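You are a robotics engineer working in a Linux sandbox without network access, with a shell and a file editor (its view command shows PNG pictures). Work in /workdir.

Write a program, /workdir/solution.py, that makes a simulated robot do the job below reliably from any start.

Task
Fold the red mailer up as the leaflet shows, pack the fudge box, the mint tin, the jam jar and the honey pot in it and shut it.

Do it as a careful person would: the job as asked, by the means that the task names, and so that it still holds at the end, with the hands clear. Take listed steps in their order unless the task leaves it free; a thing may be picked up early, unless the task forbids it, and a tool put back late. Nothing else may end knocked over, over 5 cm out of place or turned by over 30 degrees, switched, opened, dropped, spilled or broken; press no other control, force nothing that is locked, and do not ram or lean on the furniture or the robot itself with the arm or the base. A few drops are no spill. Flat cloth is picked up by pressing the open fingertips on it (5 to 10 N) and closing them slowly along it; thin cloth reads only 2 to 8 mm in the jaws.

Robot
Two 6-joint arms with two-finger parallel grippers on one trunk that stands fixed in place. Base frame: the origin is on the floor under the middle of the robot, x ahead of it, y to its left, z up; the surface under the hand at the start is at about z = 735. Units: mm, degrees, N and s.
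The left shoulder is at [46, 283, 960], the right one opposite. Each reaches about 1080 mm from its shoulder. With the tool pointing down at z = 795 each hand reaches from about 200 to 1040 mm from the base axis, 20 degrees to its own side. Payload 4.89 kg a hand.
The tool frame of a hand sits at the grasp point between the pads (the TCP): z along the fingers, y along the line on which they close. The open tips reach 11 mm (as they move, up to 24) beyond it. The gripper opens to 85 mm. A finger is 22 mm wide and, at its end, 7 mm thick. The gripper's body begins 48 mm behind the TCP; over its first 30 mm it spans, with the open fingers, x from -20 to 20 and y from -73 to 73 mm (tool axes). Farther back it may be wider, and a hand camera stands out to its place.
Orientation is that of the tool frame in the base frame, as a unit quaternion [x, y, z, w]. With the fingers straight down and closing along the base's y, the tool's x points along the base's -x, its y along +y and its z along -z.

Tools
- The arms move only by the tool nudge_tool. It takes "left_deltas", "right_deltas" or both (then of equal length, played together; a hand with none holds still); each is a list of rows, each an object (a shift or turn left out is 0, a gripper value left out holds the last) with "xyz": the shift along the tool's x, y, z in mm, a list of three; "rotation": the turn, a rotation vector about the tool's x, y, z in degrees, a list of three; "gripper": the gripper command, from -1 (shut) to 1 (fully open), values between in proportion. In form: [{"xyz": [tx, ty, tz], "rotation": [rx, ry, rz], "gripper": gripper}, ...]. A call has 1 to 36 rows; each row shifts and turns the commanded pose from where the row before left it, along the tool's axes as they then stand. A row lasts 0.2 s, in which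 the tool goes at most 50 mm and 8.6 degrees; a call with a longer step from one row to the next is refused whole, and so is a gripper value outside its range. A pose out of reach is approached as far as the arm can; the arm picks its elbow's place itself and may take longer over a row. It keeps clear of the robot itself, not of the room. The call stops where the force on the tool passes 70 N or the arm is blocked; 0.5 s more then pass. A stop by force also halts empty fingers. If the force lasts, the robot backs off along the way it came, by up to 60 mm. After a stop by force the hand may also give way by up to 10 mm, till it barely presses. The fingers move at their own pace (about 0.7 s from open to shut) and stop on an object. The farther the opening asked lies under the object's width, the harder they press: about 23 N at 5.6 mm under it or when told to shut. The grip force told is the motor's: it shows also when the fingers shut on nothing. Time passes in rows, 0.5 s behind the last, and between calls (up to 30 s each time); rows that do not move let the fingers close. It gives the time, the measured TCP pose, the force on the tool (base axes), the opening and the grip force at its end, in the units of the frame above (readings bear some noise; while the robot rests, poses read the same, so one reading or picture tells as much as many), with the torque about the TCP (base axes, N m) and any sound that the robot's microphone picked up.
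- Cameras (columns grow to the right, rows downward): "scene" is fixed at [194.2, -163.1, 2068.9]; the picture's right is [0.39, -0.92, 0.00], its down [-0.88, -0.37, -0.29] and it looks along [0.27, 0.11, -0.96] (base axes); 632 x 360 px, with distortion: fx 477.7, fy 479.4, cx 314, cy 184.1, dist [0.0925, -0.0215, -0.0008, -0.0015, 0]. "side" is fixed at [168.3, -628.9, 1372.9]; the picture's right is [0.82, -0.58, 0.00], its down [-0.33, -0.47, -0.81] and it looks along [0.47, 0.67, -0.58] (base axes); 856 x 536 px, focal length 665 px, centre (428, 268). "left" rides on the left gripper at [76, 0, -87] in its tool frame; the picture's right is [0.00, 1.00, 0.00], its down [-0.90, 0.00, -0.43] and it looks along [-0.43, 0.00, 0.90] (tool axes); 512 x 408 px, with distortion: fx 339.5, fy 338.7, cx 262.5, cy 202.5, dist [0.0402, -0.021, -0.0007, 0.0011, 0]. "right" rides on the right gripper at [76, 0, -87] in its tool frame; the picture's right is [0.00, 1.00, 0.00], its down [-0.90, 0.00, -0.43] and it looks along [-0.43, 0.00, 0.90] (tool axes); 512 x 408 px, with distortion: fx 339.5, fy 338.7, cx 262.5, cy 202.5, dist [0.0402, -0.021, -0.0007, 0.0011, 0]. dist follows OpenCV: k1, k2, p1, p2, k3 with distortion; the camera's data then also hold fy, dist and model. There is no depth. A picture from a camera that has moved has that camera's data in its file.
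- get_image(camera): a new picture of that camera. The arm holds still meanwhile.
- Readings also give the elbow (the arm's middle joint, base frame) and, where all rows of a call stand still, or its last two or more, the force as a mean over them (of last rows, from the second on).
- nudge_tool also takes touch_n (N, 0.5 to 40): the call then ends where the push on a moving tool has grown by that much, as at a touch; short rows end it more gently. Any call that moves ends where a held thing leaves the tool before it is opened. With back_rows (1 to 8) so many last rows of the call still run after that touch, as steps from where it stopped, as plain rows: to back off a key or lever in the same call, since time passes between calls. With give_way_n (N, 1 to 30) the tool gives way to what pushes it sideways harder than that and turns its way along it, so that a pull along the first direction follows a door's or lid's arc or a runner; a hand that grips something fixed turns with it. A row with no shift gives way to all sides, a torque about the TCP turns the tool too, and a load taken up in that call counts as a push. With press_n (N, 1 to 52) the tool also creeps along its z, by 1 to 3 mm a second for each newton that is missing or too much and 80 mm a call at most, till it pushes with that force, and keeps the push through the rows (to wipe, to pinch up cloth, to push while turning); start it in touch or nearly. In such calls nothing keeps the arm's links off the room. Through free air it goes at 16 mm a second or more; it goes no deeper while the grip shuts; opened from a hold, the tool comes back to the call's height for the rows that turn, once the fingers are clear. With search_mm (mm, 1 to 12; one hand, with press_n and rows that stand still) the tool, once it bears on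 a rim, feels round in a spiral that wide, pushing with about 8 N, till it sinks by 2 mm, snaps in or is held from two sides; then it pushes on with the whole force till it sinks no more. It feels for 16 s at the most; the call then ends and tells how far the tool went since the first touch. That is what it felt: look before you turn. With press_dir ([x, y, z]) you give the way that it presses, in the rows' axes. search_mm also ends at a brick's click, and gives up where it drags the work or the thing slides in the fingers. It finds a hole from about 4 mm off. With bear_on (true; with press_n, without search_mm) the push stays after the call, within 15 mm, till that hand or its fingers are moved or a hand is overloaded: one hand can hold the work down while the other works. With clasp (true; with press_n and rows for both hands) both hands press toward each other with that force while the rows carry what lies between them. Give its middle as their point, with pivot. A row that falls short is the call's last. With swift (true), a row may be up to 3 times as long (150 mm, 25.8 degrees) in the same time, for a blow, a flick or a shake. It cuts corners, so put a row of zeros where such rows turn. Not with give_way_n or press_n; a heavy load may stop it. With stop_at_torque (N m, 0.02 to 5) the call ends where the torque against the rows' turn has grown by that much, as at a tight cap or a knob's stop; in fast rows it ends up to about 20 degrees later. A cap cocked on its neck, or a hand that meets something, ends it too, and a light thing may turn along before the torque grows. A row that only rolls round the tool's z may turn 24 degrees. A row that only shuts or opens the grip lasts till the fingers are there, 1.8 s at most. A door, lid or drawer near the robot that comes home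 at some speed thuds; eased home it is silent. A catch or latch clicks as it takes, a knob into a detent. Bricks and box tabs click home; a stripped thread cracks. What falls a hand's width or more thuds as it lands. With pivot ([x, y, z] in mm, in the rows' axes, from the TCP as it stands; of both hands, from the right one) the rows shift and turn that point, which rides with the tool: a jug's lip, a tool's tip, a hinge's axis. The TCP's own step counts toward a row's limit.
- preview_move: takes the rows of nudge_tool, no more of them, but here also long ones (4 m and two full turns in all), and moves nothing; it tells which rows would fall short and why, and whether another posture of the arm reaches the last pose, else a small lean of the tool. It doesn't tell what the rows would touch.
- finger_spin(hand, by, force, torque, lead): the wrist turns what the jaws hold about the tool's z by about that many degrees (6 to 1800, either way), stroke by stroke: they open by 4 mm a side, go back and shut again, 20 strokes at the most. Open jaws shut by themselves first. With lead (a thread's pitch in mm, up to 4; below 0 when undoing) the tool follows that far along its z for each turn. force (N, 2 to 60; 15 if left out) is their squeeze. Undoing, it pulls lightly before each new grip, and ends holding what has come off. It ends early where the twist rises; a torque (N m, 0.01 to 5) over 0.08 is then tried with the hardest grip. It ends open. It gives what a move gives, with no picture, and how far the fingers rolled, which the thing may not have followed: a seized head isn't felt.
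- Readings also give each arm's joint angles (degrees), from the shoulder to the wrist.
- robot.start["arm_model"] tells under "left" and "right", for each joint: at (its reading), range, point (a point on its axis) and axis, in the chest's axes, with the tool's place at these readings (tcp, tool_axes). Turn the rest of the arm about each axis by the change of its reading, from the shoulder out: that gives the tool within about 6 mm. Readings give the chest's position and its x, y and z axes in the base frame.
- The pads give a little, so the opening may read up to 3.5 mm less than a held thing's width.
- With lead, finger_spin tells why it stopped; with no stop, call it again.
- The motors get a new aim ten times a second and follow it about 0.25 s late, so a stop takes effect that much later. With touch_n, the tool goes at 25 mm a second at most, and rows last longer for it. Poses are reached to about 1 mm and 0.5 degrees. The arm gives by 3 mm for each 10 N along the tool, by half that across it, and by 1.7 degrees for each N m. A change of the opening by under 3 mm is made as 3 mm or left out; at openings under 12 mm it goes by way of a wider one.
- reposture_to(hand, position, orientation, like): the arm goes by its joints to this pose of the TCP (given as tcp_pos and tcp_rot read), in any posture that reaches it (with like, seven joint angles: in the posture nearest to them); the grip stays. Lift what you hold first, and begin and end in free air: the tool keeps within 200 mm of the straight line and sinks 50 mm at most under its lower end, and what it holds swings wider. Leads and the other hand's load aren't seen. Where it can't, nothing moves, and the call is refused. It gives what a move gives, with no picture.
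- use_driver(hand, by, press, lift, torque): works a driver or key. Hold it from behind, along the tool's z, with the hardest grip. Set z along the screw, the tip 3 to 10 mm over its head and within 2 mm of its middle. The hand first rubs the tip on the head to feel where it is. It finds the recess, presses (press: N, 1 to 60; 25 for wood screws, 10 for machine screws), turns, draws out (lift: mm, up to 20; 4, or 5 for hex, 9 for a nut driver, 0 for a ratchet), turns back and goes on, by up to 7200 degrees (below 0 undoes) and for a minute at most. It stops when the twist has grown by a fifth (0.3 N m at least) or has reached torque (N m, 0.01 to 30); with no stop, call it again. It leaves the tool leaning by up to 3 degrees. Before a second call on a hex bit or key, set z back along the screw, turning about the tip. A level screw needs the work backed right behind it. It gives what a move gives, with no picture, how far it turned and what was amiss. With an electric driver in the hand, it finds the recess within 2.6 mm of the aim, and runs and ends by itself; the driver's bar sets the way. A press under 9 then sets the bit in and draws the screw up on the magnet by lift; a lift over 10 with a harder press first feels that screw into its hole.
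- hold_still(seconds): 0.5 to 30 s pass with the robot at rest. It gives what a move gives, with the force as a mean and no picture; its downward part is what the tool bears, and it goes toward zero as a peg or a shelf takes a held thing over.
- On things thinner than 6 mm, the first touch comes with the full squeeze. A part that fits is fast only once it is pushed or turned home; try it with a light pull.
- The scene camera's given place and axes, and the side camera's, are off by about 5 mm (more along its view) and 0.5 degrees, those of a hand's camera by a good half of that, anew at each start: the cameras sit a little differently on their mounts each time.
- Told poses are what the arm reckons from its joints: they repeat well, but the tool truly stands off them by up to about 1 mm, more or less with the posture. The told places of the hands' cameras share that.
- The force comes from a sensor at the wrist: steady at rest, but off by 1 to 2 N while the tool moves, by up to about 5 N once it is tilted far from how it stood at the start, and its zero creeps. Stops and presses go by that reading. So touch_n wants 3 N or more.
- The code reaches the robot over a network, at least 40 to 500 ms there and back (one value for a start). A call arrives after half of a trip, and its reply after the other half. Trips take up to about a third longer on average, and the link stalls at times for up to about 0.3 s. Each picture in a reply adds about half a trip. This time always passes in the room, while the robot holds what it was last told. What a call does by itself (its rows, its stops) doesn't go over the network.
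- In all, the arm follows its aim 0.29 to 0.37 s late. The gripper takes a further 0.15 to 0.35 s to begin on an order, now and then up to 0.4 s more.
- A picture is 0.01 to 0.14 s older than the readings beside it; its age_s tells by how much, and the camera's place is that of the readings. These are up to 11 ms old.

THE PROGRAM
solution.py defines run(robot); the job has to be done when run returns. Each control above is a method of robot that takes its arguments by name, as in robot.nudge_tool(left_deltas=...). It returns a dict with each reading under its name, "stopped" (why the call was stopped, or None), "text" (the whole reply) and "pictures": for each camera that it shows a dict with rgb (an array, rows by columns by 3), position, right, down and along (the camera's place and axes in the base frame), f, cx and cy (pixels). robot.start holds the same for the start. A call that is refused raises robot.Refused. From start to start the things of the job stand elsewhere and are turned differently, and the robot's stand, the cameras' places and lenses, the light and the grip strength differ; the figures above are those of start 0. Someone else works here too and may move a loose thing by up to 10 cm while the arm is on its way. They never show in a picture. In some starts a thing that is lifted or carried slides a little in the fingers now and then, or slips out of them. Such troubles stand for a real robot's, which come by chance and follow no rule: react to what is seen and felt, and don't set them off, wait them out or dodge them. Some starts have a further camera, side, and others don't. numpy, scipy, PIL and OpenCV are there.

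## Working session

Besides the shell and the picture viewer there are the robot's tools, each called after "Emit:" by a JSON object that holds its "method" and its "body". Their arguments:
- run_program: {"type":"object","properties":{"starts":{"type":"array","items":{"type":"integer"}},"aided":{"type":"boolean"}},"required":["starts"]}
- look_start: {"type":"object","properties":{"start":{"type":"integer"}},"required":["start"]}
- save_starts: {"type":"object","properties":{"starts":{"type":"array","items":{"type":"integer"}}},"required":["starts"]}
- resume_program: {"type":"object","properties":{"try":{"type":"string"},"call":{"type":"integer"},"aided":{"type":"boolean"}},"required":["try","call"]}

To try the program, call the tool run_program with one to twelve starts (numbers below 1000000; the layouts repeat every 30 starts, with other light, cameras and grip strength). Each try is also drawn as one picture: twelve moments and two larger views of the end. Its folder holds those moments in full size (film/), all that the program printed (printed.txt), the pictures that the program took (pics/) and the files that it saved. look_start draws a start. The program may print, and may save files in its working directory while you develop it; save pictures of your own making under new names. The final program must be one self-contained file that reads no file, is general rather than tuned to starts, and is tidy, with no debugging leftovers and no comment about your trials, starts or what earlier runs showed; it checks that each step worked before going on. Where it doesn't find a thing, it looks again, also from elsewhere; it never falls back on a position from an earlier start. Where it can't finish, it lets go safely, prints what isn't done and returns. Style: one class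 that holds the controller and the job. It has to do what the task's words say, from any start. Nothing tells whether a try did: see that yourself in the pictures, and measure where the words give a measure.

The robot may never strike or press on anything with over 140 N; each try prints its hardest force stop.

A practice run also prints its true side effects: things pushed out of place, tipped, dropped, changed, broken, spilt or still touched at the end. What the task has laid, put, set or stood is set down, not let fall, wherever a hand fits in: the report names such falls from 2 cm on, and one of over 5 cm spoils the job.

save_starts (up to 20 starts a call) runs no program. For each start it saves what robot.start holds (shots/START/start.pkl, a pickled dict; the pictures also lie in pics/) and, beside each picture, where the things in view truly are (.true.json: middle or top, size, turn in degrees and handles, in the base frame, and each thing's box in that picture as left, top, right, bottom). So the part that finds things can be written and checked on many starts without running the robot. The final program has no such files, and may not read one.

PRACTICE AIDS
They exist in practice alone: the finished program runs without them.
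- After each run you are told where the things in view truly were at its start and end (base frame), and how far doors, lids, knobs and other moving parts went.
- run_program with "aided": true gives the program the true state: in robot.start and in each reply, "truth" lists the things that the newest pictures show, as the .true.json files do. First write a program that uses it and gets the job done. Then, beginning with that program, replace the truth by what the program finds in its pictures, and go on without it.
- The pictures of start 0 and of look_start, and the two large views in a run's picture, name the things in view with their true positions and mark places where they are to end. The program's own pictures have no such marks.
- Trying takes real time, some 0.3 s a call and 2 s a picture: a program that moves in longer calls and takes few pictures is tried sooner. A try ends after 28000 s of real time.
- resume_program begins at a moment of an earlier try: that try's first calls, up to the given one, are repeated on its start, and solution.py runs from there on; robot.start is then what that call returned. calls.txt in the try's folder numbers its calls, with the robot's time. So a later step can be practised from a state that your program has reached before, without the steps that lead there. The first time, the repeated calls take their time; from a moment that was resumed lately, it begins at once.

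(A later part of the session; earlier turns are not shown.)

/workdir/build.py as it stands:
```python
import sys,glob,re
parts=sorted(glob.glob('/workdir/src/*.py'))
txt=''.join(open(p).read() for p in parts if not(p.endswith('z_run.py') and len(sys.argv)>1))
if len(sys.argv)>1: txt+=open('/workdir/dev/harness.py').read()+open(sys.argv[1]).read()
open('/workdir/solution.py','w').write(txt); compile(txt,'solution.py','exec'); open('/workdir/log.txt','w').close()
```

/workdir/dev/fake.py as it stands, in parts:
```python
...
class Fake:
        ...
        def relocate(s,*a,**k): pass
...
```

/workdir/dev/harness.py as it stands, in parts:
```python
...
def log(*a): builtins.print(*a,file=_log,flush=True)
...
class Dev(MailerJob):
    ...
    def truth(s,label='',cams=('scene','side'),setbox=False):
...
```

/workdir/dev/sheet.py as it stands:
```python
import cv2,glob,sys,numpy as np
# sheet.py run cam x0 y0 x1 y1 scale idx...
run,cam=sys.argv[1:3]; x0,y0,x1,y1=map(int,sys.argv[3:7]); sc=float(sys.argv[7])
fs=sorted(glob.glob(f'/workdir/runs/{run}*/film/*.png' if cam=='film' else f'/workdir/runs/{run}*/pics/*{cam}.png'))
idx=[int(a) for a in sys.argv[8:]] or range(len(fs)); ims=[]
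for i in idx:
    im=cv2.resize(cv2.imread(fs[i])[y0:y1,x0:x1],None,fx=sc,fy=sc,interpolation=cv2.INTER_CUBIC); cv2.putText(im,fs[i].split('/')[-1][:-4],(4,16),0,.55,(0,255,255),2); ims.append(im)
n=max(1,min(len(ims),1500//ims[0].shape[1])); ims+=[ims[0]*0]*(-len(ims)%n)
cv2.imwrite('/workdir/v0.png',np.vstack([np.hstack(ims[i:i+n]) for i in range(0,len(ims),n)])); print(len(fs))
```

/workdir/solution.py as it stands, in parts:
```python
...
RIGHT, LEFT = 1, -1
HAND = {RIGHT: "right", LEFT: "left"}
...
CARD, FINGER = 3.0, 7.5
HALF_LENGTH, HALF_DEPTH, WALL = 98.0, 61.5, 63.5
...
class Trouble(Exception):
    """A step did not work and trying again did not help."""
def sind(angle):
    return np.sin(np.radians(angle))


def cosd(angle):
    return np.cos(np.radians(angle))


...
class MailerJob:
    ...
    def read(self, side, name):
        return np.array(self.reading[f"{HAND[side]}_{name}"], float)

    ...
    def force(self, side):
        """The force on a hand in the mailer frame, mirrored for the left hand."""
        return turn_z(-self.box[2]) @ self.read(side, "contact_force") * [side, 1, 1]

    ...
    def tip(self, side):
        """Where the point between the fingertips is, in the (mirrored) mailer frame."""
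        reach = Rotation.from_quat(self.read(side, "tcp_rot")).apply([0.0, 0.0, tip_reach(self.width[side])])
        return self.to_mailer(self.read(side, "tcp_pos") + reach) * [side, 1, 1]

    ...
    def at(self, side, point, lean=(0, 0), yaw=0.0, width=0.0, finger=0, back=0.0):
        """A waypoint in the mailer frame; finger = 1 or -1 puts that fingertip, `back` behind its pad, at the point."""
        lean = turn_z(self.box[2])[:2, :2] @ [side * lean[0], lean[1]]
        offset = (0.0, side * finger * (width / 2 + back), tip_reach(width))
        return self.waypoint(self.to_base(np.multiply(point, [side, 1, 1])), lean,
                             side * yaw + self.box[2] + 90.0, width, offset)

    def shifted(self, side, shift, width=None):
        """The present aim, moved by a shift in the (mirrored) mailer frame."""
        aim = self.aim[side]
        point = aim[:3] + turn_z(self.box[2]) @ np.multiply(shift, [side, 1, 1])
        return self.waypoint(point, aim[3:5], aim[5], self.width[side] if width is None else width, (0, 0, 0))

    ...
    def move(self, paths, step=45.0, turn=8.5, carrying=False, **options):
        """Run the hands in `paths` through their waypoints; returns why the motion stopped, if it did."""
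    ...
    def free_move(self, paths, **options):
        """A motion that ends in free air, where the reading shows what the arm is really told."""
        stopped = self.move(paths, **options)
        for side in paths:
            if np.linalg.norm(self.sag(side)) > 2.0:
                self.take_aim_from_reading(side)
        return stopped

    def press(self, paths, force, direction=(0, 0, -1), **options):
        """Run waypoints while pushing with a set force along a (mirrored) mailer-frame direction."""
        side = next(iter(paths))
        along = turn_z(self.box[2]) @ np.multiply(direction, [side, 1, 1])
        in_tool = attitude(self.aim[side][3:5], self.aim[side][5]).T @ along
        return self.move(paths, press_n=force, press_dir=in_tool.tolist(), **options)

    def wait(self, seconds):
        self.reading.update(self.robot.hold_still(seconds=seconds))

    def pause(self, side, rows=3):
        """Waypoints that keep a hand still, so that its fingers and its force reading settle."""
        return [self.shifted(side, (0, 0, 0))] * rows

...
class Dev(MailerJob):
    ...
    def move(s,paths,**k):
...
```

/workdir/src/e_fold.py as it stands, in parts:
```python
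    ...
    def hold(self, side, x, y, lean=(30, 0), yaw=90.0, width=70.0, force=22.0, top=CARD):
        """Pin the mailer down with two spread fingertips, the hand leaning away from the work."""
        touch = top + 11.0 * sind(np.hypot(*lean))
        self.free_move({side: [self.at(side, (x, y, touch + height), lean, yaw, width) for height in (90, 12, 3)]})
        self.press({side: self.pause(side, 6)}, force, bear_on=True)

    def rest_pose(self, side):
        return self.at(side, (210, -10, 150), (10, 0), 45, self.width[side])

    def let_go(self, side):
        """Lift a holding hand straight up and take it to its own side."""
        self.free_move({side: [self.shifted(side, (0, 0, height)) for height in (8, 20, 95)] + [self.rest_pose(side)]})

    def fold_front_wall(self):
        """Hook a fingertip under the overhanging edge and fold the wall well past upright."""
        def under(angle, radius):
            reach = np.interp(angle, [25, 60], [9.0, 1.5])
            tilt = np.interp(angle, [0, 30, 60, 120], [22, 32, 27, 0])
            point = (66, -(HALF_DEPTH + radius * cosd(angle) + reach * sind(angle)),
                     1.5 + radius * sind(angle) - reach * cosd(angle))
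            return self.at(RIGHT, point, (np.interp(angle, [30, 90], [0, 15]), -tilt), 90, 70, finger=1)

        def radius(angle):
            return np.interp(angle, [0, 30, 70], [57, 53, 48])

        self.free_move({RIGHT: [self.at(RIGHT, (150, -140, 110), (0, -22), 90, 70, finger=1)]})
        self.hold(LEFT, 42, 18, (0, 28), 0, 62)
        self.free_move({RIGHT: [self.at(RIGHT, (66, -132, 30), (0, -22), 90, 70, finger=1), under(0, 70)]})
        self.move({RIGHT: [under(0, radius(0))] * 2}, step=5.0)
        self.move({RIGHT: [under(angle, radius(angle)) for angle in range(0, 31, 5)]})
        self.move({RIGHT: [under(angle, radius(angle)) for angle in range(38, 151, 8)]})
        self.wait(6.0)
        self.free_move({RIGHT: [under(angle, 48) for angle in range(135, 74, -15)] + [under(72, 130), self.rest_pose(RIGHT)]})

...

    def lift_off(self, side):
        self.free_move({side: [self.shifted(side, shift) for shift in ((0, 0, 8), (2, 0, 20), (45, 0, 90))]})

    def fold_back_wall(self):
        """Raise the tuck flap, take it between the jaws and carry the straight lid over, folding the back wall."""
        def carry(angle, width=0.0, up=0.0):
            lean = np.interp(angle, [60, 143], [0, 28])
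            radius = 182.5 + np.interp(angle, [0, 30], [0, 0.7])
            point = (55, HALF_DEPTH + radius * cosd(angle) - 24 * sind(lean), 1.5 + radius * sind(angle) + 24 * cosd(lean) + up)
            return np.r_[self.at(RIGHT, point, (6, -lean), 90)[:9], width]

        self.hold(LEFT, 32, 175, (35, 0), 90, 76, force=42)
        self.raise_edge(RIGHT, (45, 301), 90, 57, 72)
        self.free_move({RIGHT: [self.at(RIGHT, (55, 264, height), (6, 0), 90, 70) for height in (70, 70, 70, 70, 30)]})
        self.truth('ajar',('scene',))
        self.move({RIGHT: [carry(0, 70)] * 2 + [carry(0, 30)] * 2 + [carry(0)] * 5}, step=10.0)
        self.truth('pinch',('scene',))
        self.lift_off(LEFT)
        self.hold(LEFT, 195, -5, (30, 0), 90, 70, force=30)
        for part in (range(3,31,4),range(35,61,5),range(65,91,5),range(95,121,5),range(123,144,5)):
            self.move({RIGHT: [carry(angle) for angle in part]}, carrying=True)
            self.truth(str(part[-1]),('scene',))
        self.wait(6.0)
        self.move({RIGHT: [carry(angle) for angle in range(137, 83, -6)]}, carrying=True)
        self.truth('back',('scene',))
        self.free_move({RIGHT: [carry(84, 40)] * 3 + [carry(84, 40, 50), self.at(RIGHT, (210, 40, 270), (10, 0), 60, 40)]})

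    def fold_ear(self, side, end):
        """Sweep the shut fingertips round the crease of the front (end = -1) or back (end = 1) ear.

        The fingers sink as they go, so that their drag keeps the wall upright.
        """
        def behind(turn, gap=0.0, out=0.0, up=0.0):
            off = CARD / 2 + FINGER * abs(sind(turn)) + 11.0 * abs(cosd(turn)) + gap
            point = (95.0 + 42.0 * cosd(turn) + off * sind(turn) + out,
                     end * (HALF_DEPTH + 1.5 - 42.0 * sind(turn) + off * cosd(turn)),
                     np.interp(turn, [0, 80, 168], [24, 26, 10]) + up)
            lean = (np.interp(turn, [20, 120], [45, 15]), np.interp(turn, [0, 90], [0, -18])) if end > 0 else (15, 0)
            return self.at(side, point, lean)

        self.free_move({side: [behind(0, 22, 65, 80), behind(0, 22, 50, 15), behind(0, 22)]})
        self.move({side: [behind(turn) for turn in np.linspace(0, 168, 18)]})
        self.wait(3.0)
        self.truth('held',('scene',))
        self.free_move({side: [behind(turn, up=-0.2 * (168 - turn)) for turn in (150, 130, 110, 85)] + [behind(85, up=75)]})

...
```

```bash
cd /workdir && cat log.txt
```

```text
----------- 09:13:03
t230.0 L tip[218.6 -8.2 10.3] e[-0.4 -0.3 0.1] F[0.5 1.3 -1.1] w0.0 
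t233.9 L tip[161.9 -7.9 60.8] e[0. -0. -0.] F[1.1 0.4 -1.7] w0.0 
== 30 [569.0, -56.0, 736.0] -89.0 tilt 0 BW=73 FW=76 lBE=93 lFE=96 lI=54 lO=30 lT=7 rBE=93 rFE=95
t237.9 L tip[138.8 -8.1 70.1] e[0.1 -0.7 0.9] F[1.2 1.3 0. ] w41.5 
== 60 [569.0, -56.0, 736.0] -89.0 tilt 0 BW=73 FW=76 lBE=93 lFE=96 lI=60 lO=57 lT=8 rBE=93 rFE=95
t240.3 L tip[96.7 -7.8 69.4] e[0.1 -0.4 1.5] F[0.1 2.4 0.4] w41.9 
== 90 [569.0, -56.0, 736.0] -89.0 tilt 0 BW=73 FW=76 lBE=93 lFE=96 lI=62 lO=85 lT=9 rBE=93 rFE=95
t242.6 L tip[83. -9. 63.1] e[0.1 -0.6 1.2] F[0.3 2.1 1.6] w39.1 
== (40, 52, 30) [569.0, -56.0, 736.0] -89.0 tilt 0 BW=73 FW=76 lBE=102 lFE=105 lI=70 lO=94 lT=12 rBE=93 rFE=95
t244.6 L tip[81.2 -8.8 54.3] e[-0.2 -0.6 1.5] F[0.1 1.2 1.9] w39.1 
== (40, 46, 20) [569.0, -56.0, 736.0] -89.0 tilt 0 BW=73 FW=76 lBE=104 lFE=110 lI=92 lO=94 lT=13 rBE=93 rFE=95
t246.5 L tip[76.7 -8.3 53.1] e[-3.3 -0.2 11.3] F[-7. -0.8 23.5] w41.5 
== (40, 38, 10) [569.0, -56.0, 736.0] -89.0 tilt 0 BW=73 FW=76 lBE=102 lFE=106 lI=101 lO=94 lT=9 rBE=93 rFE=95
t249.3 L tip[83.2 -8.2 50.6] e[-1.8 -0.2 19. ] F[3.2 -6.4 41.6] w32.9 
== (30, 30, 5) [569.0, -56.0, 736.0] -89.0 tilt 0 BW=73 FW=76 lBE=90 lFE=92 lI=118 lO=90 lT=8 rBE=93 rFE=95
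t251.3 L tip[86.1 -8.1 48.8] e[-3.6 -0. 24. ] F[-0.8 -7.5 52.7] w27.3 
== (20, 24, 2) [569.0, -56.0, 736.0] -89.0 tilt 0 BW=74 FW=76 lBE=89 lFE=90 lI=112 lO=90 lT=20 rBE=93 rFE=95
Traceback (most recent call last):
  File "solution.py", line 473, in run
    try: experiment(j)
         ~~~~~~~~~~^^^
  File "solution.py", line 478, in experiment
    j.fold_side(LEFT,False)
    ~~~~~~~~~~~^^^^^^^^^^^^
  File "solution.py", line 401, in fold_side
    self.move({side: [rolling(*stage)] * 4}, step=4.0)
    ~~~~~~~~~^^^^^^^^^^^^^^^^^^^^^^^^^^^^^^^^^^^^^^^^^
  File "solution.py", line 428, in move
    r=super().move(paths,**k)
  File "solution.py", line 214, in move
    raise Trouble(stopped)
<run_path>.Trouble: the left hand fell short of its aim

real 35
```

```bash
cd /workdir && tail -14 runs/041_start23/calls.txt; cat > dev/x4.py <<'EOF'
def experiment(j):
    j.edge=478; j.box=np.array([568.5,-55.8,-88.9])
    s=j.truth('end',('scene','side','left','right'))
    for n,t in s.items(): log(n,t.get('centre'),t.get('pivot'),t.get('now'))
EOF
python3 build.py dev/x4.py
```

```text
130 238.1 s get_image
131 240.3 s nudge_tool
132 240.4 s get_image
133 242.6 s nudge_tool
134 242.8 s get_image
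135 244.6 s nudge_tool
136 244.7 s get_image
137 246.5 s nudge_tool
138 246.6 s get_image
139 249.3 s nudge_tool
140 249.4 s get_image
141 251.3 s nudge_tool
142 251.4 s get_image
143 253.2 s nudge_tool
```

Emit:
{"method": "resume_program", "body": {"try": "041_start23", "call": 139, "aided": true}}

```text
start 23: the program ran to its end; ended at 250 s after 4 calls; force stops 0; side effects: gift box is still touched; gift box left side is still touched; gift box left inner is still touched; picture: runs/042_start23/film.png
truly, at the start (base frame, mm): red mailer middle [612.0, -38.0, 736.0], turned -102.0 degrees; fudge box middle [820.0, -294.0, 746.0], turned 84.0 degrees; red mailer inside top [616.0, -39.0, 738.0], turned -102.0 degrees; mint tin middle [570.0, -405.0, 747.0], turned -159.0 degrees; jam jar middle [611.0, 277.0, 753.0], turned 24.0 degrees; honey pot middle [839.0, 176.0, 753.0], turned 43.0 degrees; red mailer left inner wall middle [653.0, 157.0, 736.0], turned to 0.0 degrees (shut 90.0, open 0.0); red mailer left wall top middle [646.0, 123.0, 736.0], turned to 0.0 degrees (shut 90.0, open 0.0); red mailer left front ear middle [548.0, 101.0, 736.0], turned to -0.0 degrees (shut 90.0, open 0.0); red mailer left outer wall middle [639.0, 89.0, 736.0], turned to 0.0 degrees (shut 90.0, open 0.0); red mailer right inner wall middle [570.0, -233.0, 736.0], turned to 0.0 degrees (shut 90.0, open 0.0); red mailer right wall top middle [577.0, -199.0, 736.0], turned to 0.0 degrees (shut 90.0, open 0.0); red mailer right outer wall middle [584.0, -165.0, 736.0], turned to 0.0 degrees (shut 90.0, open 0.0); red mailer left back ear middle [727.0, 63.0, 736.0], turned to 0.0 degrees (shut 90.0, open 0.0); red mailer right back ear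 middle [676.0, -177.0, 736.0], turned to 0.0 degrees (shut 90.0, open 0.0); red mailer right front ear middle [496.0, -138.0, 736.0], turned to -0.0 degrees (shut 90.0, open 0.0)
truly, at the end (base frame, mm): red mailer middle [569.0, -56.0, 736.0], turned -89.0 degrees; fudge box middle [820.0, -294.0, 746.0], turned 84.0 degrees; red mailer inside top [573.0, -56.0, 738.0], turned -89.0 degrees; mint tin middle [570.0, -405.0, 747.0], turned -159.0 degrees; jam jar middle [611.0, 277.0, 753.0], turned 24.0 degrees; honey pot middle [839.0, 176.0, 753.0], turned 43.0 degrees; red mailer left wall top middle [567.0, 40.0, 803.0], turned to 15.2 degrees (shut 90.0, open 0.0); red mailer left inner wall middle [568.0, 15.0, 787.0], turned to 112.6 degrees (shut 90.0, open 0.0); red mailer left outer wall middle [567.0, 41.0, 768.0], turned to 90.9 degrees (shut 90.0, open 0.0); red mailer left front ear middle [525.0, 37.0, 772.0], turned to 92.3 degrees (shut 90.0, open 0.0); red mailer left back ear middle [611.0, 38.0, 773.0], turned to 91.8 degrees (shut 90.0, open 0.0); red mailer right front ear middle [529.0, -150.0, 772.0], turned to 94.8 degrees (shut 90.0, open 0.0); red mailer front wall middle [500.0, -58.0, 767.0], turned to 76.4 degrees (shut 90.0, open 0.0); red mailer right back ear middle [614.0, -149.0, 773.0], turned to 92.8 degrees (shut 90.0, open 0.0); red mailer back wall middle [640.0, -55.0, 767.0], turned to 73.3 degrees (shut 90.0, open 0.0); red mailer right outer wall middle [571.0, -186.0, 737.0], turned to 0.1 degrees (shut 90.0, open 0.0)
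truly, parts that move: red mailer left inner wall turns from 90 (shut) to 0 (open) degrees: 0 at the start, 0 to 118.1 on the way, 112.6 at the end; red mailer left wall top turns from 90 (shut) to 0 (open) degrees: 0 at the start, 0 to 15.2 on the way, 15.2 at the end; red mailer left front ear turns from 90 (shut) to 0 (open) degrees: -0 at the start, -0 to 109.9 on the way, 92.3 at the end; red mailer left outer wall turns from 90 (shut) to 0 (open) degrees: 0 at the start, 0 to 94.3 on the way, 90.9 at the end; red mailer right inner wall turns from 90 (shut) to 0 (open) degrees: 0 at the start, 0 to 0 on the way, 0 at the end; red mailer right wall top turns from 90 (shut) to 0 (open) degrees: 0 at the start, 0 to 0.1 on the way, 0.1 at the end; red mailer right outer wall turns from 90 (shut) to 0 (open) degrees: 0 at the start, 0 to 0.1 on the way, 0.1 at the end; red mailer left back ear turns from 90 (shut) to 0 (open) degrees: 0 at the start, 0 to 104.5 on the way, 91.8 at the end
```

```bash
cd /workdir && cat log.txt; python3 - <<'EOF'
import cv2,glob,numpy as np
f=lambda c:cv2.imread(sorted(glob.glob(f'/workdir/runs/042*/pics/*{c}.png'))[-1])
a=cv2.resize(f('left'),None,fx=1.5,fy=1.5,interpolation=cv2.INTER_CUBIC); b=cv2.resize(f('side')[190:394,390:646],None,fx=3,fy=3,interpolation=cv2.INTER_CUBIC)
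cv2.imwrite('/workdir/v0.png',np.hstack([a,b]))
EOF
```

```text
----------- 09:15:24
== end [569.0, -56.0, 736.0] -89.0 tilt 0 BW=73 FW=76 lBE=92 lFE=92 lI=113 lO=91 lT=14 rBE=93 rFE=95
red mailer [569.0, -56.0, 736.0] None None
fudge box [820.0, -294.0, 746.0] None None
red mailer inside None None None
mint tin [570.0, -405.0, 747.0] None None
jam jar [611.0, 277.0, 753.0] None None
honey pot [839.0, 176.0, 753.0] None None
red mailer left wall top [567.0, 40.0, 803.0] [567.0, 41.0, 799.0] 14.5
red mailer left inner wall [568.0, 15.0, 787.0] [567.0, 39.0, 806.0] 113.0
red mailer left outer wall [567.0, 41.0, 768.0] [567.0, 42.0, 736.0] 90.8
red mailer left front ear [525.0, 37.0, 772.0] [498.0, 37.0, 768.0] 92.1
red mailer right front ear [529.0, -150.0, 772.0] [501.0, -152.0, 768.0] 94.8
red mailer left back ear [611.0, 38.0, 773.0] [638.0, 40.0, 767.0] 91.6
red mailer front wall [500.0, -58.0, 767.0] [507.0, -57.0, 736.0] 76.4
red mailer right back ear [614.0, -149.0, 773.0] [641.0, -150.0, 767.0] 92.8
red mailer back wall [640.0, -55.0, 767.0] [630.0, -55.0, 736.0] 73.3
red mailer right outer wall [571.0, -186.0, 737.0] [571.0, -155.0, 736.0] 0.1
real 3
```

View /workdir/v0.png

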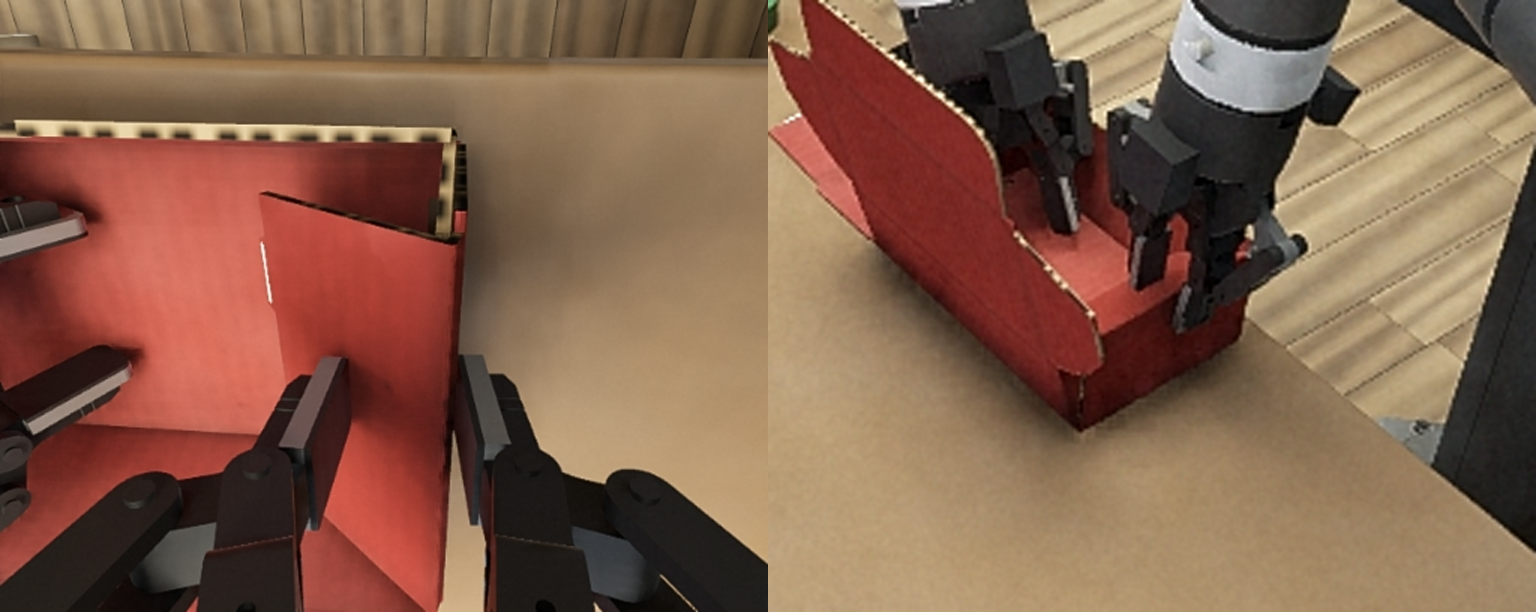

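```bash
cd /workdir && python3 - <<'EOF'
s=open('src/e_fold.py').read()
a=s.index("    def fold_front_wall("); b=s.index("    def fold_ear(")
s=s[:a]+'''    def lift_off(self, side):
        self.free_move({side: [self.shifted(side, shift) for shift in ((0, 0, 8), (2, 0, 20), (45, 0, 90))]})

    def against(self, side, point, facing, out=0.0, up=0.0, lean=0.0):
        """The shut fingers with their flat back against a point that faces `facing` (degrees from x)."""
        outward = np.array([cosd(facing), sind(facing), 0.0])
        return self.at(side, np.r_[point, 0.0][:3] + out * outward + [0, 0, up], lean * outward[:2], abs(facing), 0,
                       -1 if facing < 0 else 1, FINGER)

    def pushing(self, side, crease, facing, angle, length, overlap, lean=0.0):
        """The shut fingers behind a flap that stands at `angle`, reaching `overlap` past its edge."""
        slope = max(angle, 90.0 - lean)
        out = length * cosd(angle) - overlap * cosd(slope) + CARD / 2 * sind(angle)
        up = length * sind(angle) - overlap * sind(slope) + CARD / 2 * (1 - cosd(angle))
        return self.against(side, crease, facing, out, up, lean)

    def raise_edge(self, side, edge, facing, radius, angle, overhang=0.0):
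        """Push the shut fingertips against a flat flap's outer edge and swing it up by friction.

        Where the edge overhangs the table, the fingertips reach that far below it.
        """
        outward = np.array([cosd(facing), sind(facing), 0.0])
        self.free_move({side: [self.against(side, edge, facing, *spot)
                               for spot in ((7 if overhang else -25, 85), (7, 30), (7, 12), (7, 3 - overhang))]})
        if not overhang:
            self.press({side: self.pause(side, 5)}, 3.5)
        self.move({side: [self.shifted(side, -4 * outward + [0, 0, 0.5])]})
        while self.force(side) @ outward < 10.5:
            if (self.tip(side)[:2] - edge) @ outward[:2] < FINGER - 10:
                raise Trouble("the fingers found no edge to push on")
            self.press({side: self.pause(side, 6)}, 13.0, -outward)
        start = self.tip(side) - FINGER * outward
        angles = np.linspace(0, angle, 14)
        radii = radius - np.interp(angles, [0, 15, 45], [0, 0.5, 3.5])
        arc = [self.against(side, start, facing, part * cosd(turn) - radius, part * sind(turn))
               for turn, part in zip(angles, radii)]
        self.move({side: arc[1:] + arc[-1:] * (1 if overhang else 10)})
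        if not overhang:
            self.free_move({side: arc[::-2][:3] + [self.against(side, start, facing, 0, 0.75 * radius),
                                                   self.against(side, start, facing, -15, radius + 10)]})

    def fold_back_wall(self):
        """Raise the tuck flap, carry the straight lid up by it, then push the lid over till it lies on the base."""
        def carry(angle, width=0.0, up=0.0):
            lean = np.interp(angle, [60, 120], [0, 8])
            radius = 182.5 + np.interp(angle, [0, 30], [0, 0.7])
            point = (55, HALF_DEPTH + radius * cosd(angle) - 24 * sind(lean), 1.5 + radius * sind(angle) + 24 * cosd(lean) + up)
            return np.r_[self.at(RIGHT, point, (6, -lean), 90)[:9], width]

        def push(angle):
            return self.pushing(RIGHT, (40, HALF_DEPTH), 90, angle, 239.5, np.interp(angle, [115, 160], [30, 95]),
                                np.interp(angle, [125, 170], [20, 4]))

        self.hold(LEFT, 32, 175, (35, 0), 90, 76, force=42)
        self.raise_edge(RIGHT, (45, 301), 90, 57, 72)
        self.free_move({RIGHT: [self.at(RIGHT, (55, 264, height), (6, 0), 90, 70) for height in (70, 70, 70, 70, 14)]})
        self.move({RIGHT: [carry(0, 70)] * 2 + [carry(0, 30)] * 2 + [carry(0)] * 5}, step=10.0)
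        self.truth('pinch',('scene',))
        self.lift_off(LEFT)
        self.hold(LEFT, 195, -5, (30, 0), 90, 70, force=30)
        self.move({RIGHT: [carry(angle) for angle in [*range(3, 31, 4), *range(35, 121, 5)]]}, carrying=True)
        self.truth('120',('scene',))
        self.move({RIGHT: [carry(angle) for angle in range(112, 71, -8)]}, carrying=True)
        self.free_move({RIGHT: [carry(72, 50)] * 3 + [carry(72, 50, 55)]})
        self.truth('released',('scene',))
        self.free_move({RIGHT: [self.shifted(RIGHT, (0, 70, 0), 0), self.shifted(RIGHT, (0, 95, -40), 0), push(50)]})
        self.move({RIGHT: [push(angle) for angle in range(56, 177, 6)]})
        self.truth('over',('scene',))
        self.wait(5.0)
        self.truth('over',('scene',))
        self.free_move({RIGHT: [push(angle) for angle in range(170, 79, -6)]})
        self.free_move({RIGHT: [self.shifted(RIGHT, (0, 10, 50)), self.at(RIGHT, (220, 60, 260), (10, 0), 60),
                                self.rest_pose(RIGHT)]})

    def fold_front_wall(self):
        """Lift the wall by its overhanging edge, then push it over till it lies on the base."""
        def push(angle):
            return self.pushing(RIGHT, (30, -HALF_DEPTH), -90, angle, WALL, 16, np.interp(angle, [130, 170], [8, 3]))

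        self.lift_off(LEFT)
        self.hold(LEFT, 28, -8, (28, 0), 90, 62, force=40)
        self.free_move({RIGHT: [self.at(RIGHT, (150, -130, 110), (0, 0), 90)]})
        self.raise_edge(RIGHT, (30, -125), -90, WALL, 65, overhang=18.0)
        self.truth('raised',('scene',))
        self.move({RIGHT: [push(angle) for angle in range(72, 97, 8)]})
        self.free_move({RIGHT: [push(angle) for angle in range(90, 41, -12)]})
        self.truth('back',('scene',))
        self.lift_off(LEFT)
        self.hold(LEFT, 195, -5, (30, 0), 90, 70, force=30)
        self.move({RIGHT: [push(angle) for angle in range(48, 177, 8)]})
        self.wait(5.0)
        self.truth('over',('scene',))
        self.free_move({RIGHT: [push(angle) for angle in range(164, 79, -12)]})
        self.free_move({RIGHT: [self.shifted(RIGHT, (0, -5, 50)), self.rest_pose(RIGHT)]})

'''+s[b:]
open('src/e_fold.py','w').write(s)
EOF
cat > dev/x3.py <<'EOF'
def experiment(j):
    j.edge=478; j.relocate()
    j.free_move({d:[j.rest_pose(d)] for d in HAND})
    j.fold_back_wall()
    j.truth('back wall',setbox=True)
    j.fold_front_wall()
    j.let_go(LEFT)
    j.truth('front wall',setbox=True)
EOF
python3 build.py dev/x3.py; python3 dev/fake.py "j.force=lambda s:np.array([19,19 if j.tip(s)[1]>0 else -19,0]);j.fold_back_wall();j.fold_front_wall()" 275 400 490; sed -n 28,32p runs/019_start23/calls.txt;  grep -n "slide_blank\|def experiment" -A3 runs/033_start23/solution.py | tail -20; sed -n 28,50p runs/033_start23/calls.txt | tr '\n' ';'
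```

```text
edge 275.0
   ['hold:278', 'fold_back_wall:347'] {'left j3': 12}
   ['hold:279', 'fold_back_wall:347'] {'left j3': 12}
   ['lift_off:289', 'fold_front_wall:367'] {'left j3': 12, 'left trunk x': 153}
   ['hold:278', 'fold_front_wall:368'] {'left trunk x': 168}
   ['fold_front_wall:369'] {'right trunk x': 119}
   ['raise_edge:310', 'fold_front_wall:370'] {'right trunk x': 122}
   ['raise_edge:314', 'fold_front_wall:370'] {'right trunk x': 131}
   ['raise_edge:324', 'fold_front_wall:370'] {'right trunk x': 131}
   ['fold_front_wall:372'] {'right trunk x': 141}
   ['fold_front_wall:373'] {'right trunk x': 117}
   ['hold:278', 'fold_front_wall:376'] {'left j3': 12}
   ['hold:279', 'fold_front_wall:376'] {'left j3': 12}
   ['fold_front_wall:377'] {'right trunk x': 121}
   ['fold_front_wall:380'] {'right trunk x': 148}
   ['fold_front_wall:381'] {'right trunk x': 144}
  robot time 99
edge 400.0
  robot time 99
edge 490.0
  robot time 99
28 31.3 s nudge_tool
29 31.5 s get_image
30 33.1 s nudge_tool
31 33.2 s get_image
241:    def slide_blank(self, goal):
242-        """One stroke towards a pose: the flat blank is caged by two opposite corners, each between open fingertips."""
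243-        opening = 58.0
244-        turn = wrap(goal[2] - self.box[2])
--
442:def experiment(j):
443-    j.edge=478
444-    j.relocate()
445:    j.slide_blank((478+87,-55,-90))
446-    j.free_move({d:[j.rest_pose(d)] for d in HAND})
447-    j.relocate()
448-    j.fold_front_wall()
28 31.3 s nudge_tool;29 31.5 s get_image;30 33.1 s nudge_tool;31 33.2 s get_image;32 33.4 s get_image;33 34.9 s nudge_tool;34 37.4 s nudge_tool;35 39.0 s nudge_tool;36 42.1 s nudge_tool;37 42.3 s get_image;38 42.5 s get_image;39 45.1 s nudge_tool;40 48.2 s nudge_tool;41 50.2 s nudge_tool;42 51.9 s nudge_tool;43 53.4 s nudge_tool;44 55.5 s nudge_tool;45 59.3 s nudge_tool;46 65.9 s hold_still;47 69.6 s nudge_tool;48 70.7 s nudge_tool;49 73.7 s nudge_tool;50 73.8 s get_image;
```

Emit:
{"method": "resume_program", "body": {"try": "033_start23", "call": 36, "aided": true}}

```text
start 23: the program ran to its end; ended at 161 s after 59 calls; force stops 0; side effects: none; picture: runs/043_start23/film.png
truly, at the start (base frame, mm): red mailer middle [612.0, -38.0, 736.0], turned -102.0 degrees; fudge box middle [820.0, -294.0, 746.0], turned 84.0 degrees; red mailer inside top [616.0, -39.0, 738.0], turned -102.0 degrees; mint tin middle [570.0, -405.0, 747.0], turned -159.0 degrees; jam jar middle [611.0, 277.0, 753.0], turned 24.0 degrees; honey pot middle [839.0, 176.0, 753.0], turned 43.0 degrees; red mailer left inner wall middle [653.0, 157.0, 736.0], turned to 0.0 degrees (shut 90.0, open 0.0); red mailer left wall top middle [646.0, 123.0, 736.0], turned to 0.0 degrees (shut 90.0, open 0.0); red mailer left front ear middle [548.0, 101.0, 736.0], turned to -0.0 degrees (shut 90.0, open 0.0); red mailer left outer wall middle [639.0, 89.0, 736.0], turned to 0.0 degrees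 (shut 90.0, open 0.0); red mailer right inner wall middle [570.0, -233.0, 736.0], turned to 0.0 degrees (shut 90.0, open 0.0); red mailer right wall top middle [577.0, -199.0, 736.0], turned to 0.0 degrees (shut 90.0, open 0.0); red mailer right outer wall middle [584.0, -165.0, 736.0], turned to 0.0 degrees (shut 90.0, open 0.0); red mailer left back ear middle [727.0, 63.0, 736.0], turned to 0.0 degrees (shut 90.0, open 0.0); red mailer right back ear middle [676.0, -177.0, 736.0], turned to 0.0 degrees (shut 90.0, open 0.0); red mailer right front ear middle [496.0, -138.0, 736.0], turned to -0.0 degrees (shut 90.0, open 0.0)
truly, at the end (base frame, mm): red mailer middle [662.0, -175.0, 738.0], turned -108.0 degrees; fudge box middle [820.0, -294.0, 746.0], turned 84.0 degrees; red mailer inside top [666.0, -176.0, 739.0], turned -108.0 degrees; mint tin middle [568.0, -413.0, 747.0], turned -159.0 degrees; jam jar middle [611.0, 277.0, 753.0], turned 24.0 degrees; honey pot middle [839.0, 176.0, 753.0], turned 43.0 degrees; red mailer right lid wing middle [687.0, -298.0, 856.0], turned to 0.1 degrees (shut 90.0, open 0.0); red mailer right front ear middle [544.0, -266.0, 758.0], turned to 0.2 degrees (shut 90.0, open 0.0); red mailer tuck flap middle [697.0, -186.0, 939.0], turned to 1.7 degrees (shut 90.0, open 0.0); red mailer right outer wall middle [623.0, -299.0, 738.0], turned to 0.3 degrees (shut 90.0, open 0.0); red mailer lid middle [721.0, -193.0, 855.0], turned to 30.8 degrees (shut 90.0, open 0.0); red mailer right wall top middle [612.0, -332.0, 738.0], turned to -0.2 degrees (shut 90.0, open 0.0); red mailer front wall middle [580.0, -149.0, 758.0], turned to 37.3 degrees (shut 90.0, open 0.0); red mailer right inner wall middle [602.0, -365.0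, 738.0], turned to -0.2 degrees (shut 90.0, open 0.0); red mailer right back ear middle [692.0, -312.0, 766.0], turned to -1.3 degrees (shut 90.0, open 0.0); red mailer back wall middle [729.0, -196.0, 767.0], turned to 76.1 degrees (shut 90.0, open 0.0)
truly, parts that move: red mailer left inner wall turns from 90 (shut) to 0 (open) degrees: 0 at the start, 0 to 1 on the way, 0.4 at the end; red mailer left wall top turns from 90 (shut) to 0 (open) degrees: 0 at the start, -0.6 to 1.1 on the way, 1 at the end; red mailer left front ear turns from 90 (shut) to 0 (open) degrees: -0 at the start, -32.5 to 0.4 on the way, -6.5 at the end; red mailer left outer wall turns from 90 (shut) to 0 (open) degrees: 0 at the start, -1.3 to 2.2 on the way, 0.3 at the end; red mailer right inner wall turns from 90 (shut) to 0 (open) degrees: 0 at the start, -0.2 to 0 on the way, -0.2 at the end; red mailer right wall top turns from 90 (shut) to 0 (open) degrees: 0 at the start, -0.2 to 0.1 on the way, -0.2 at the end; red mailer right outer wall turns from 90 (shut) to 0 (open) degrees: 0 at the start, 0 to 0.3 on the way, 0.3 at the end; red mailer left back ear turns from 90 (shut) to 0 (open) degrees: 0 at the start, -8.4 to 0.2 on the way, -1.3 at the end
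```

```bash
cd /workdir && cat log.txt
```

```text
----------- 09:20:56
== locate [566.0, -54.0, 737.0] -90.0 tilt 0 
   box [565.8 -54.1 -89.7] 15
t43.7 R tip[210.3 -10.3 150.9] e[0.4 -0.3 0.9] F[-0.9 -0.1 -0.1] w58.3 L tip[210.2 -10.7 149.6] e[0.1 -0.6 -0.4] F[0.4 0.7 -0.6] w58.3 
t46.9 L tip[31.1 173.6 12.3] e[-0.9 -1.3 -0.1] F[0.6 0.4 -1. ] w76.3 
t49.4 L tip[31. 174.7  7. ] e[-0. 0. 0.] F[-0.2 -5.9 39.9] w80.0 
t53.4 R tip[45.4 315.6  3.8] e[0.5 0.1 0.8] F[-0.3 0.3 0. ] w0.0 
t55.1 R tip[45.5 316.2 -0.2] e[0. 0. 0.] F[0.1 -2.  5.4] w0.0 
t56.1 R tip[45.7 312.9 -0.1] e[0.2 0.6 -0.4] F[-0.6 2.7 4.3] w0.0 
t58.0 R tip[45.6 306.6 -0.2] e[0. 0. 0.] F[0.2 7.3 2.6] w0.0 
t59.9 R tip[45.8 305.8 -0.2] e[0. 0. 0.] F[-1.8 12.4 2.1] w0.0 
t65.3 R tip[45.8 265.1 54.1] e[-0. -0.2 3.4] F[0.1 6.2 9.2] w0.0 
t67.0 R tip[46.2 287.6 64.1] e[0.4 -3. -2.7] F[0.2 0.1 -0.3] w0.0 
t69.0 R tip[54.1 263.7 14.8] e[-0.9 -0.3 0.6] F[-0.4 0. -0.1] w70.4 
t73.3 R tip[54.6 244.5 28.4] e[-0.4 0.8 3. ] F[-0.5 5.6 3.3] w3.1 
== pinch [566.0, -54.0, 737.0] -90.0 tilt 0 TUCK=89
t76.4 L tip[74.8 174.8 95.7] e[-0.2 0.1 -0.1] F[-0.4 0.3 -1.4] w75.6 
t78.7 L tip[194.9 -5.2 11.3] e[-0.2 -0.3 -0.5] F[-0.6 0.8 -0.2] w70.7 
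t80.6 L tip[194.6 -4.5  6.9] e[-0. 0. 0.] F[-2. -2.1 27.9] w72.8 
t86.5 R tip[53.3 -32.2 188.4] e[-1.8 1.4 4.6] F[-0.4 2. -1. ] w3.1 
== 120 [565.0, -53.0, 738.0] -90.0 tilt 0 BW=115 LID=7 TUCK=-24
t88.6 R tip[53.9 118.7 203.3] e[-1.2 1.5 3.7] F[-0.3 0. -0.7] w2.8 
t90.9 R tip[54.7 118.5 261.2] e[-0.8 1.2 3.3] F[-0.4 0.2 -0.6] w50.5 
== released [565.0, -53.0, 737.0] -90.0 tilt 0 BW=50 TUCK=5
t93.3 R tip[40.6 215.1 154.6] e[0.6 1.7 1.4] F[4.3 3.8 4.2] w0.0 
t98.3 R tip[37.6 -76.3 16. ] e[-2.2 -1.3 3.5] F[0.9 2.5 8.1] w0.0 
== over [565.0, -53.0, 737.0] -90.0 tilt 0 lBE=-6 LID=59 TUCK=-13
== over [565.0, -53.0, 737.0] -90.0 tilt 0 FW=-2 lBE=-8 LID=58 TUCK=-14
t108.2 R tip[39. 104.7 204.7] e[-0.9 -1.6 -0.4] F[0.5 0.5 0.1] w0.0 
t111.4 R tip[209. -11.9 149.3] e[-0.9 -1.9 -0.8] F[-0.1 -0.1 -0.1] w0.0 
== back wall [565.0, -53.0, 737.0] -90.0 tilt 0 
   box [565.  -53.1 -90. ] 7
t114.1 L tip[238.2 -4.9 96.1] e[0.1 -0.2 -0.1] F[-0.5 0.2 -1.4] w70.1 
t116.4 L tip[27.7 -8. 11.8] e[-0.2 -0.  0.6] F[-0.6 1. -0.1] w62.0 
t119.0 L tip[28. -7.3 6.3] e[-0. 0. 0.] F[0.1 -3.4 38.8] w64.8 
t121.2 R tip[150.3 -130.5 111. ] e[0.4 -0.5 1. ] F[0.  0.3 -0.5] w0.0 
t123.3 R tip[30.2 -140.3 -14.4] e[0.3 -0.7 0.6] F[-0.6 0.2 0.1] w0.0 
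t124.2 R tip[29.4 -138.9 -14. ] e[-0.5 -3.3 0.5] F[-1.7 -7.1 0.4] w0.0 
t126.2 R tip[30.1 -137.8 -14.1] e[0. 0. 0.] F[2.4 -13.3  1.7] w0.0 
t129.7 R tip[30. -97.6 40.4] e[-0.3 2.  0.1] F[0.6 -5.5 2.6] w0.0 
== raised [564.0, -149.0, 736.0] -93.0 tilt 0 BW=85 FW=68 LID=33 TUCK=2
t131.5 R tip[29.9 -62.6 47.6] e[-0.3 2.7 -0.3] F[0.2 -5.2 -1.7] w0.0 
t133.2 R tip[30.2 -110.8  26. ] e[0. 3.9 0. ] F[-0.3 0. -0.6] w0.0 
== back [564.0, -149.0, 736.0] -93.0 tilt 0 BW=85 FW=68 lFE=-13 LID=33
t135.9 L tip[72.8 -7.9 95.5] e[0.1 -0.5 0. ] F[0.1 0.8 -1.8] w61.7 
t137.9 L tip[195.8 -5.4 12. ] e[0.7 -0.3 0.4] F[-0.5 0.7 -1.2] w70.4 
t139.8 L tip[195.8 -4.9  4.7] e[-0. 0. 0.] F[-2.2 -5.7 32. ] w70.4 
t144.9 R tip[29.9 -21.9  6.6] e[-0.1 -0.  0.7] F[0.1 0.2 0.3] w0.0 
== over [650.0, -173.0, 762.0] -108.0 tilt 24 BW=82 FW=33 LID=32 TUCK=2
t154.2 R tip[29.6 -79.1 47.3] e[-0.4 0.3 0.4] F[-0.3 0.5 -0.7] w0.0 
t156.7 R tip[210.2 -9.2 150.3] e[0.2 0.8 0.3] F[-0.7 -0.2 -0.7] w0.0 
t160.5 L tip[210.5 -10.6 149.7] e[0.5 -0.6 -0.3] F[0.4 -0.1 -0.6] w70.1 
== front wall [662.0, -175.0, 738.0] -108.0 tilt 1 BW=76 FW=37 lFE=-6 LID=31 TUCK=2
   box [ 662.2 -174.8 -107.7] 9
real 131
```

```bash
cd /workdir && ls runs/043_start23/pics runs/043_start23/film; cat runs/043_start23/calls.txt | sed -n 52,66p | tr '\n' ';'; python3 dev/sheet.py 043 scene 180 130 420 310 3 2 3 4 5
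```

```text
runs/043_start23/film:
00_31s.png
01_42s.png
02_65s.png
03_73s.png
04_86s.png
05_98s.png
06_104s.png
07_112s.png
08_126s.png
09_133s.png
10_160s.png
11_161s.png

runs/043_start23/pics:
045_scene.json
045_scene.png
046_side.json
046_side.png
063_scene.json
063_scene.png
071_scene.json
071_scene.png
074_scene.json
074_scene.png
078_scene.json
078_scene.png
081_scene.json
081_scene.png
085_scene.json
085_scene.png
086_side.json
086_side.png
098_scene.json
098_scene.png
101_scene.json
101_scene.png
109_scene.json
109_scene.png
115_scene.json
115_scene.png
116_side.json
116_side.png
52 75.4 s nudge_tool;53 76.4 s nudge_tool;54 78.7 s nudge_tool;55 80.6 s nudge_tool;56 86.5 s nudge_tool;57 86.6 s get_image;58 88.6 s nudge_tool;59 90.9 s nudge_tool;60 91.0 s get_image;61 93.3 s nudge_tool;62 98.3 s nudge_tool;63 98.4 s get_image;64 104.1 s hold_still;65 104.2 s get_image;66 108.2 s nudge_tool;11
```

View /workdir/v0.png

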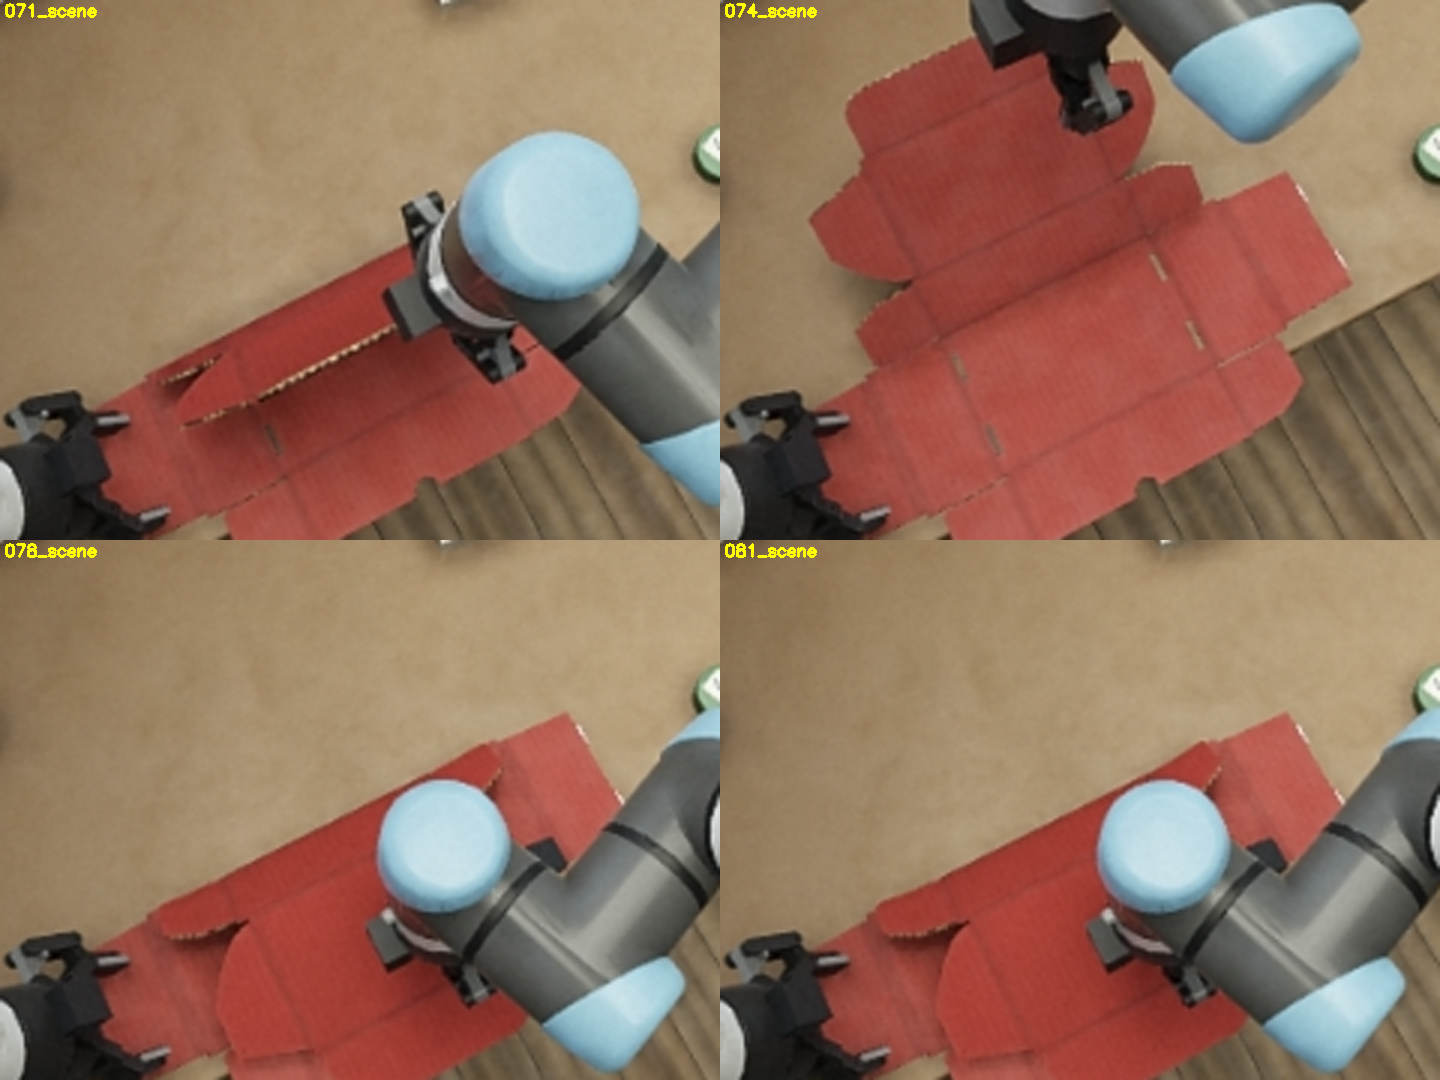

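```bash
cd /workdir && cat > dev/x4.py <<'EOF'
def experiment(j):
    j.edge=478; j.box=np.array([569.,-55,-88.6])
    def push(angle):
        return j.pushing(RIGHT, (55, -HALF_DEPTH), -90, angle, WALL, 16, np.interp(angle, [130, 170], [8, 3]))
    j.truth('start',setbox=True)
    j.hold(LEFT, 195, -5, (30, 0), 90, 70, force=30)
    j.free_move({RIGHT:[j.at(RIGHT,(150,-110,120),(0,0),90),j.at(RIGHT,(55,-105,90),(0,0),90),push(60)]})
    j.verbose=True
    cur=60
    for top,sec in ((150,0.5),(150,30),(162,3),(176,3),(182,20)):
        j.move({RIGHT:[push(a) for a in np.linspace(cur,top,12)]+[push(top)]*3})
        j.wait(sec); j.truth(f'held {top} {sec}',('side',))
        j.move({RIGHT:[push(a) for a in np.linspace(top,60,12)]}); cur=60
        j.truth('rest',('side',))
    j.wait(30); j.truth('later',('side',))
EOF
python3 build.py dev/x4.py
```

```text
(no output)
```

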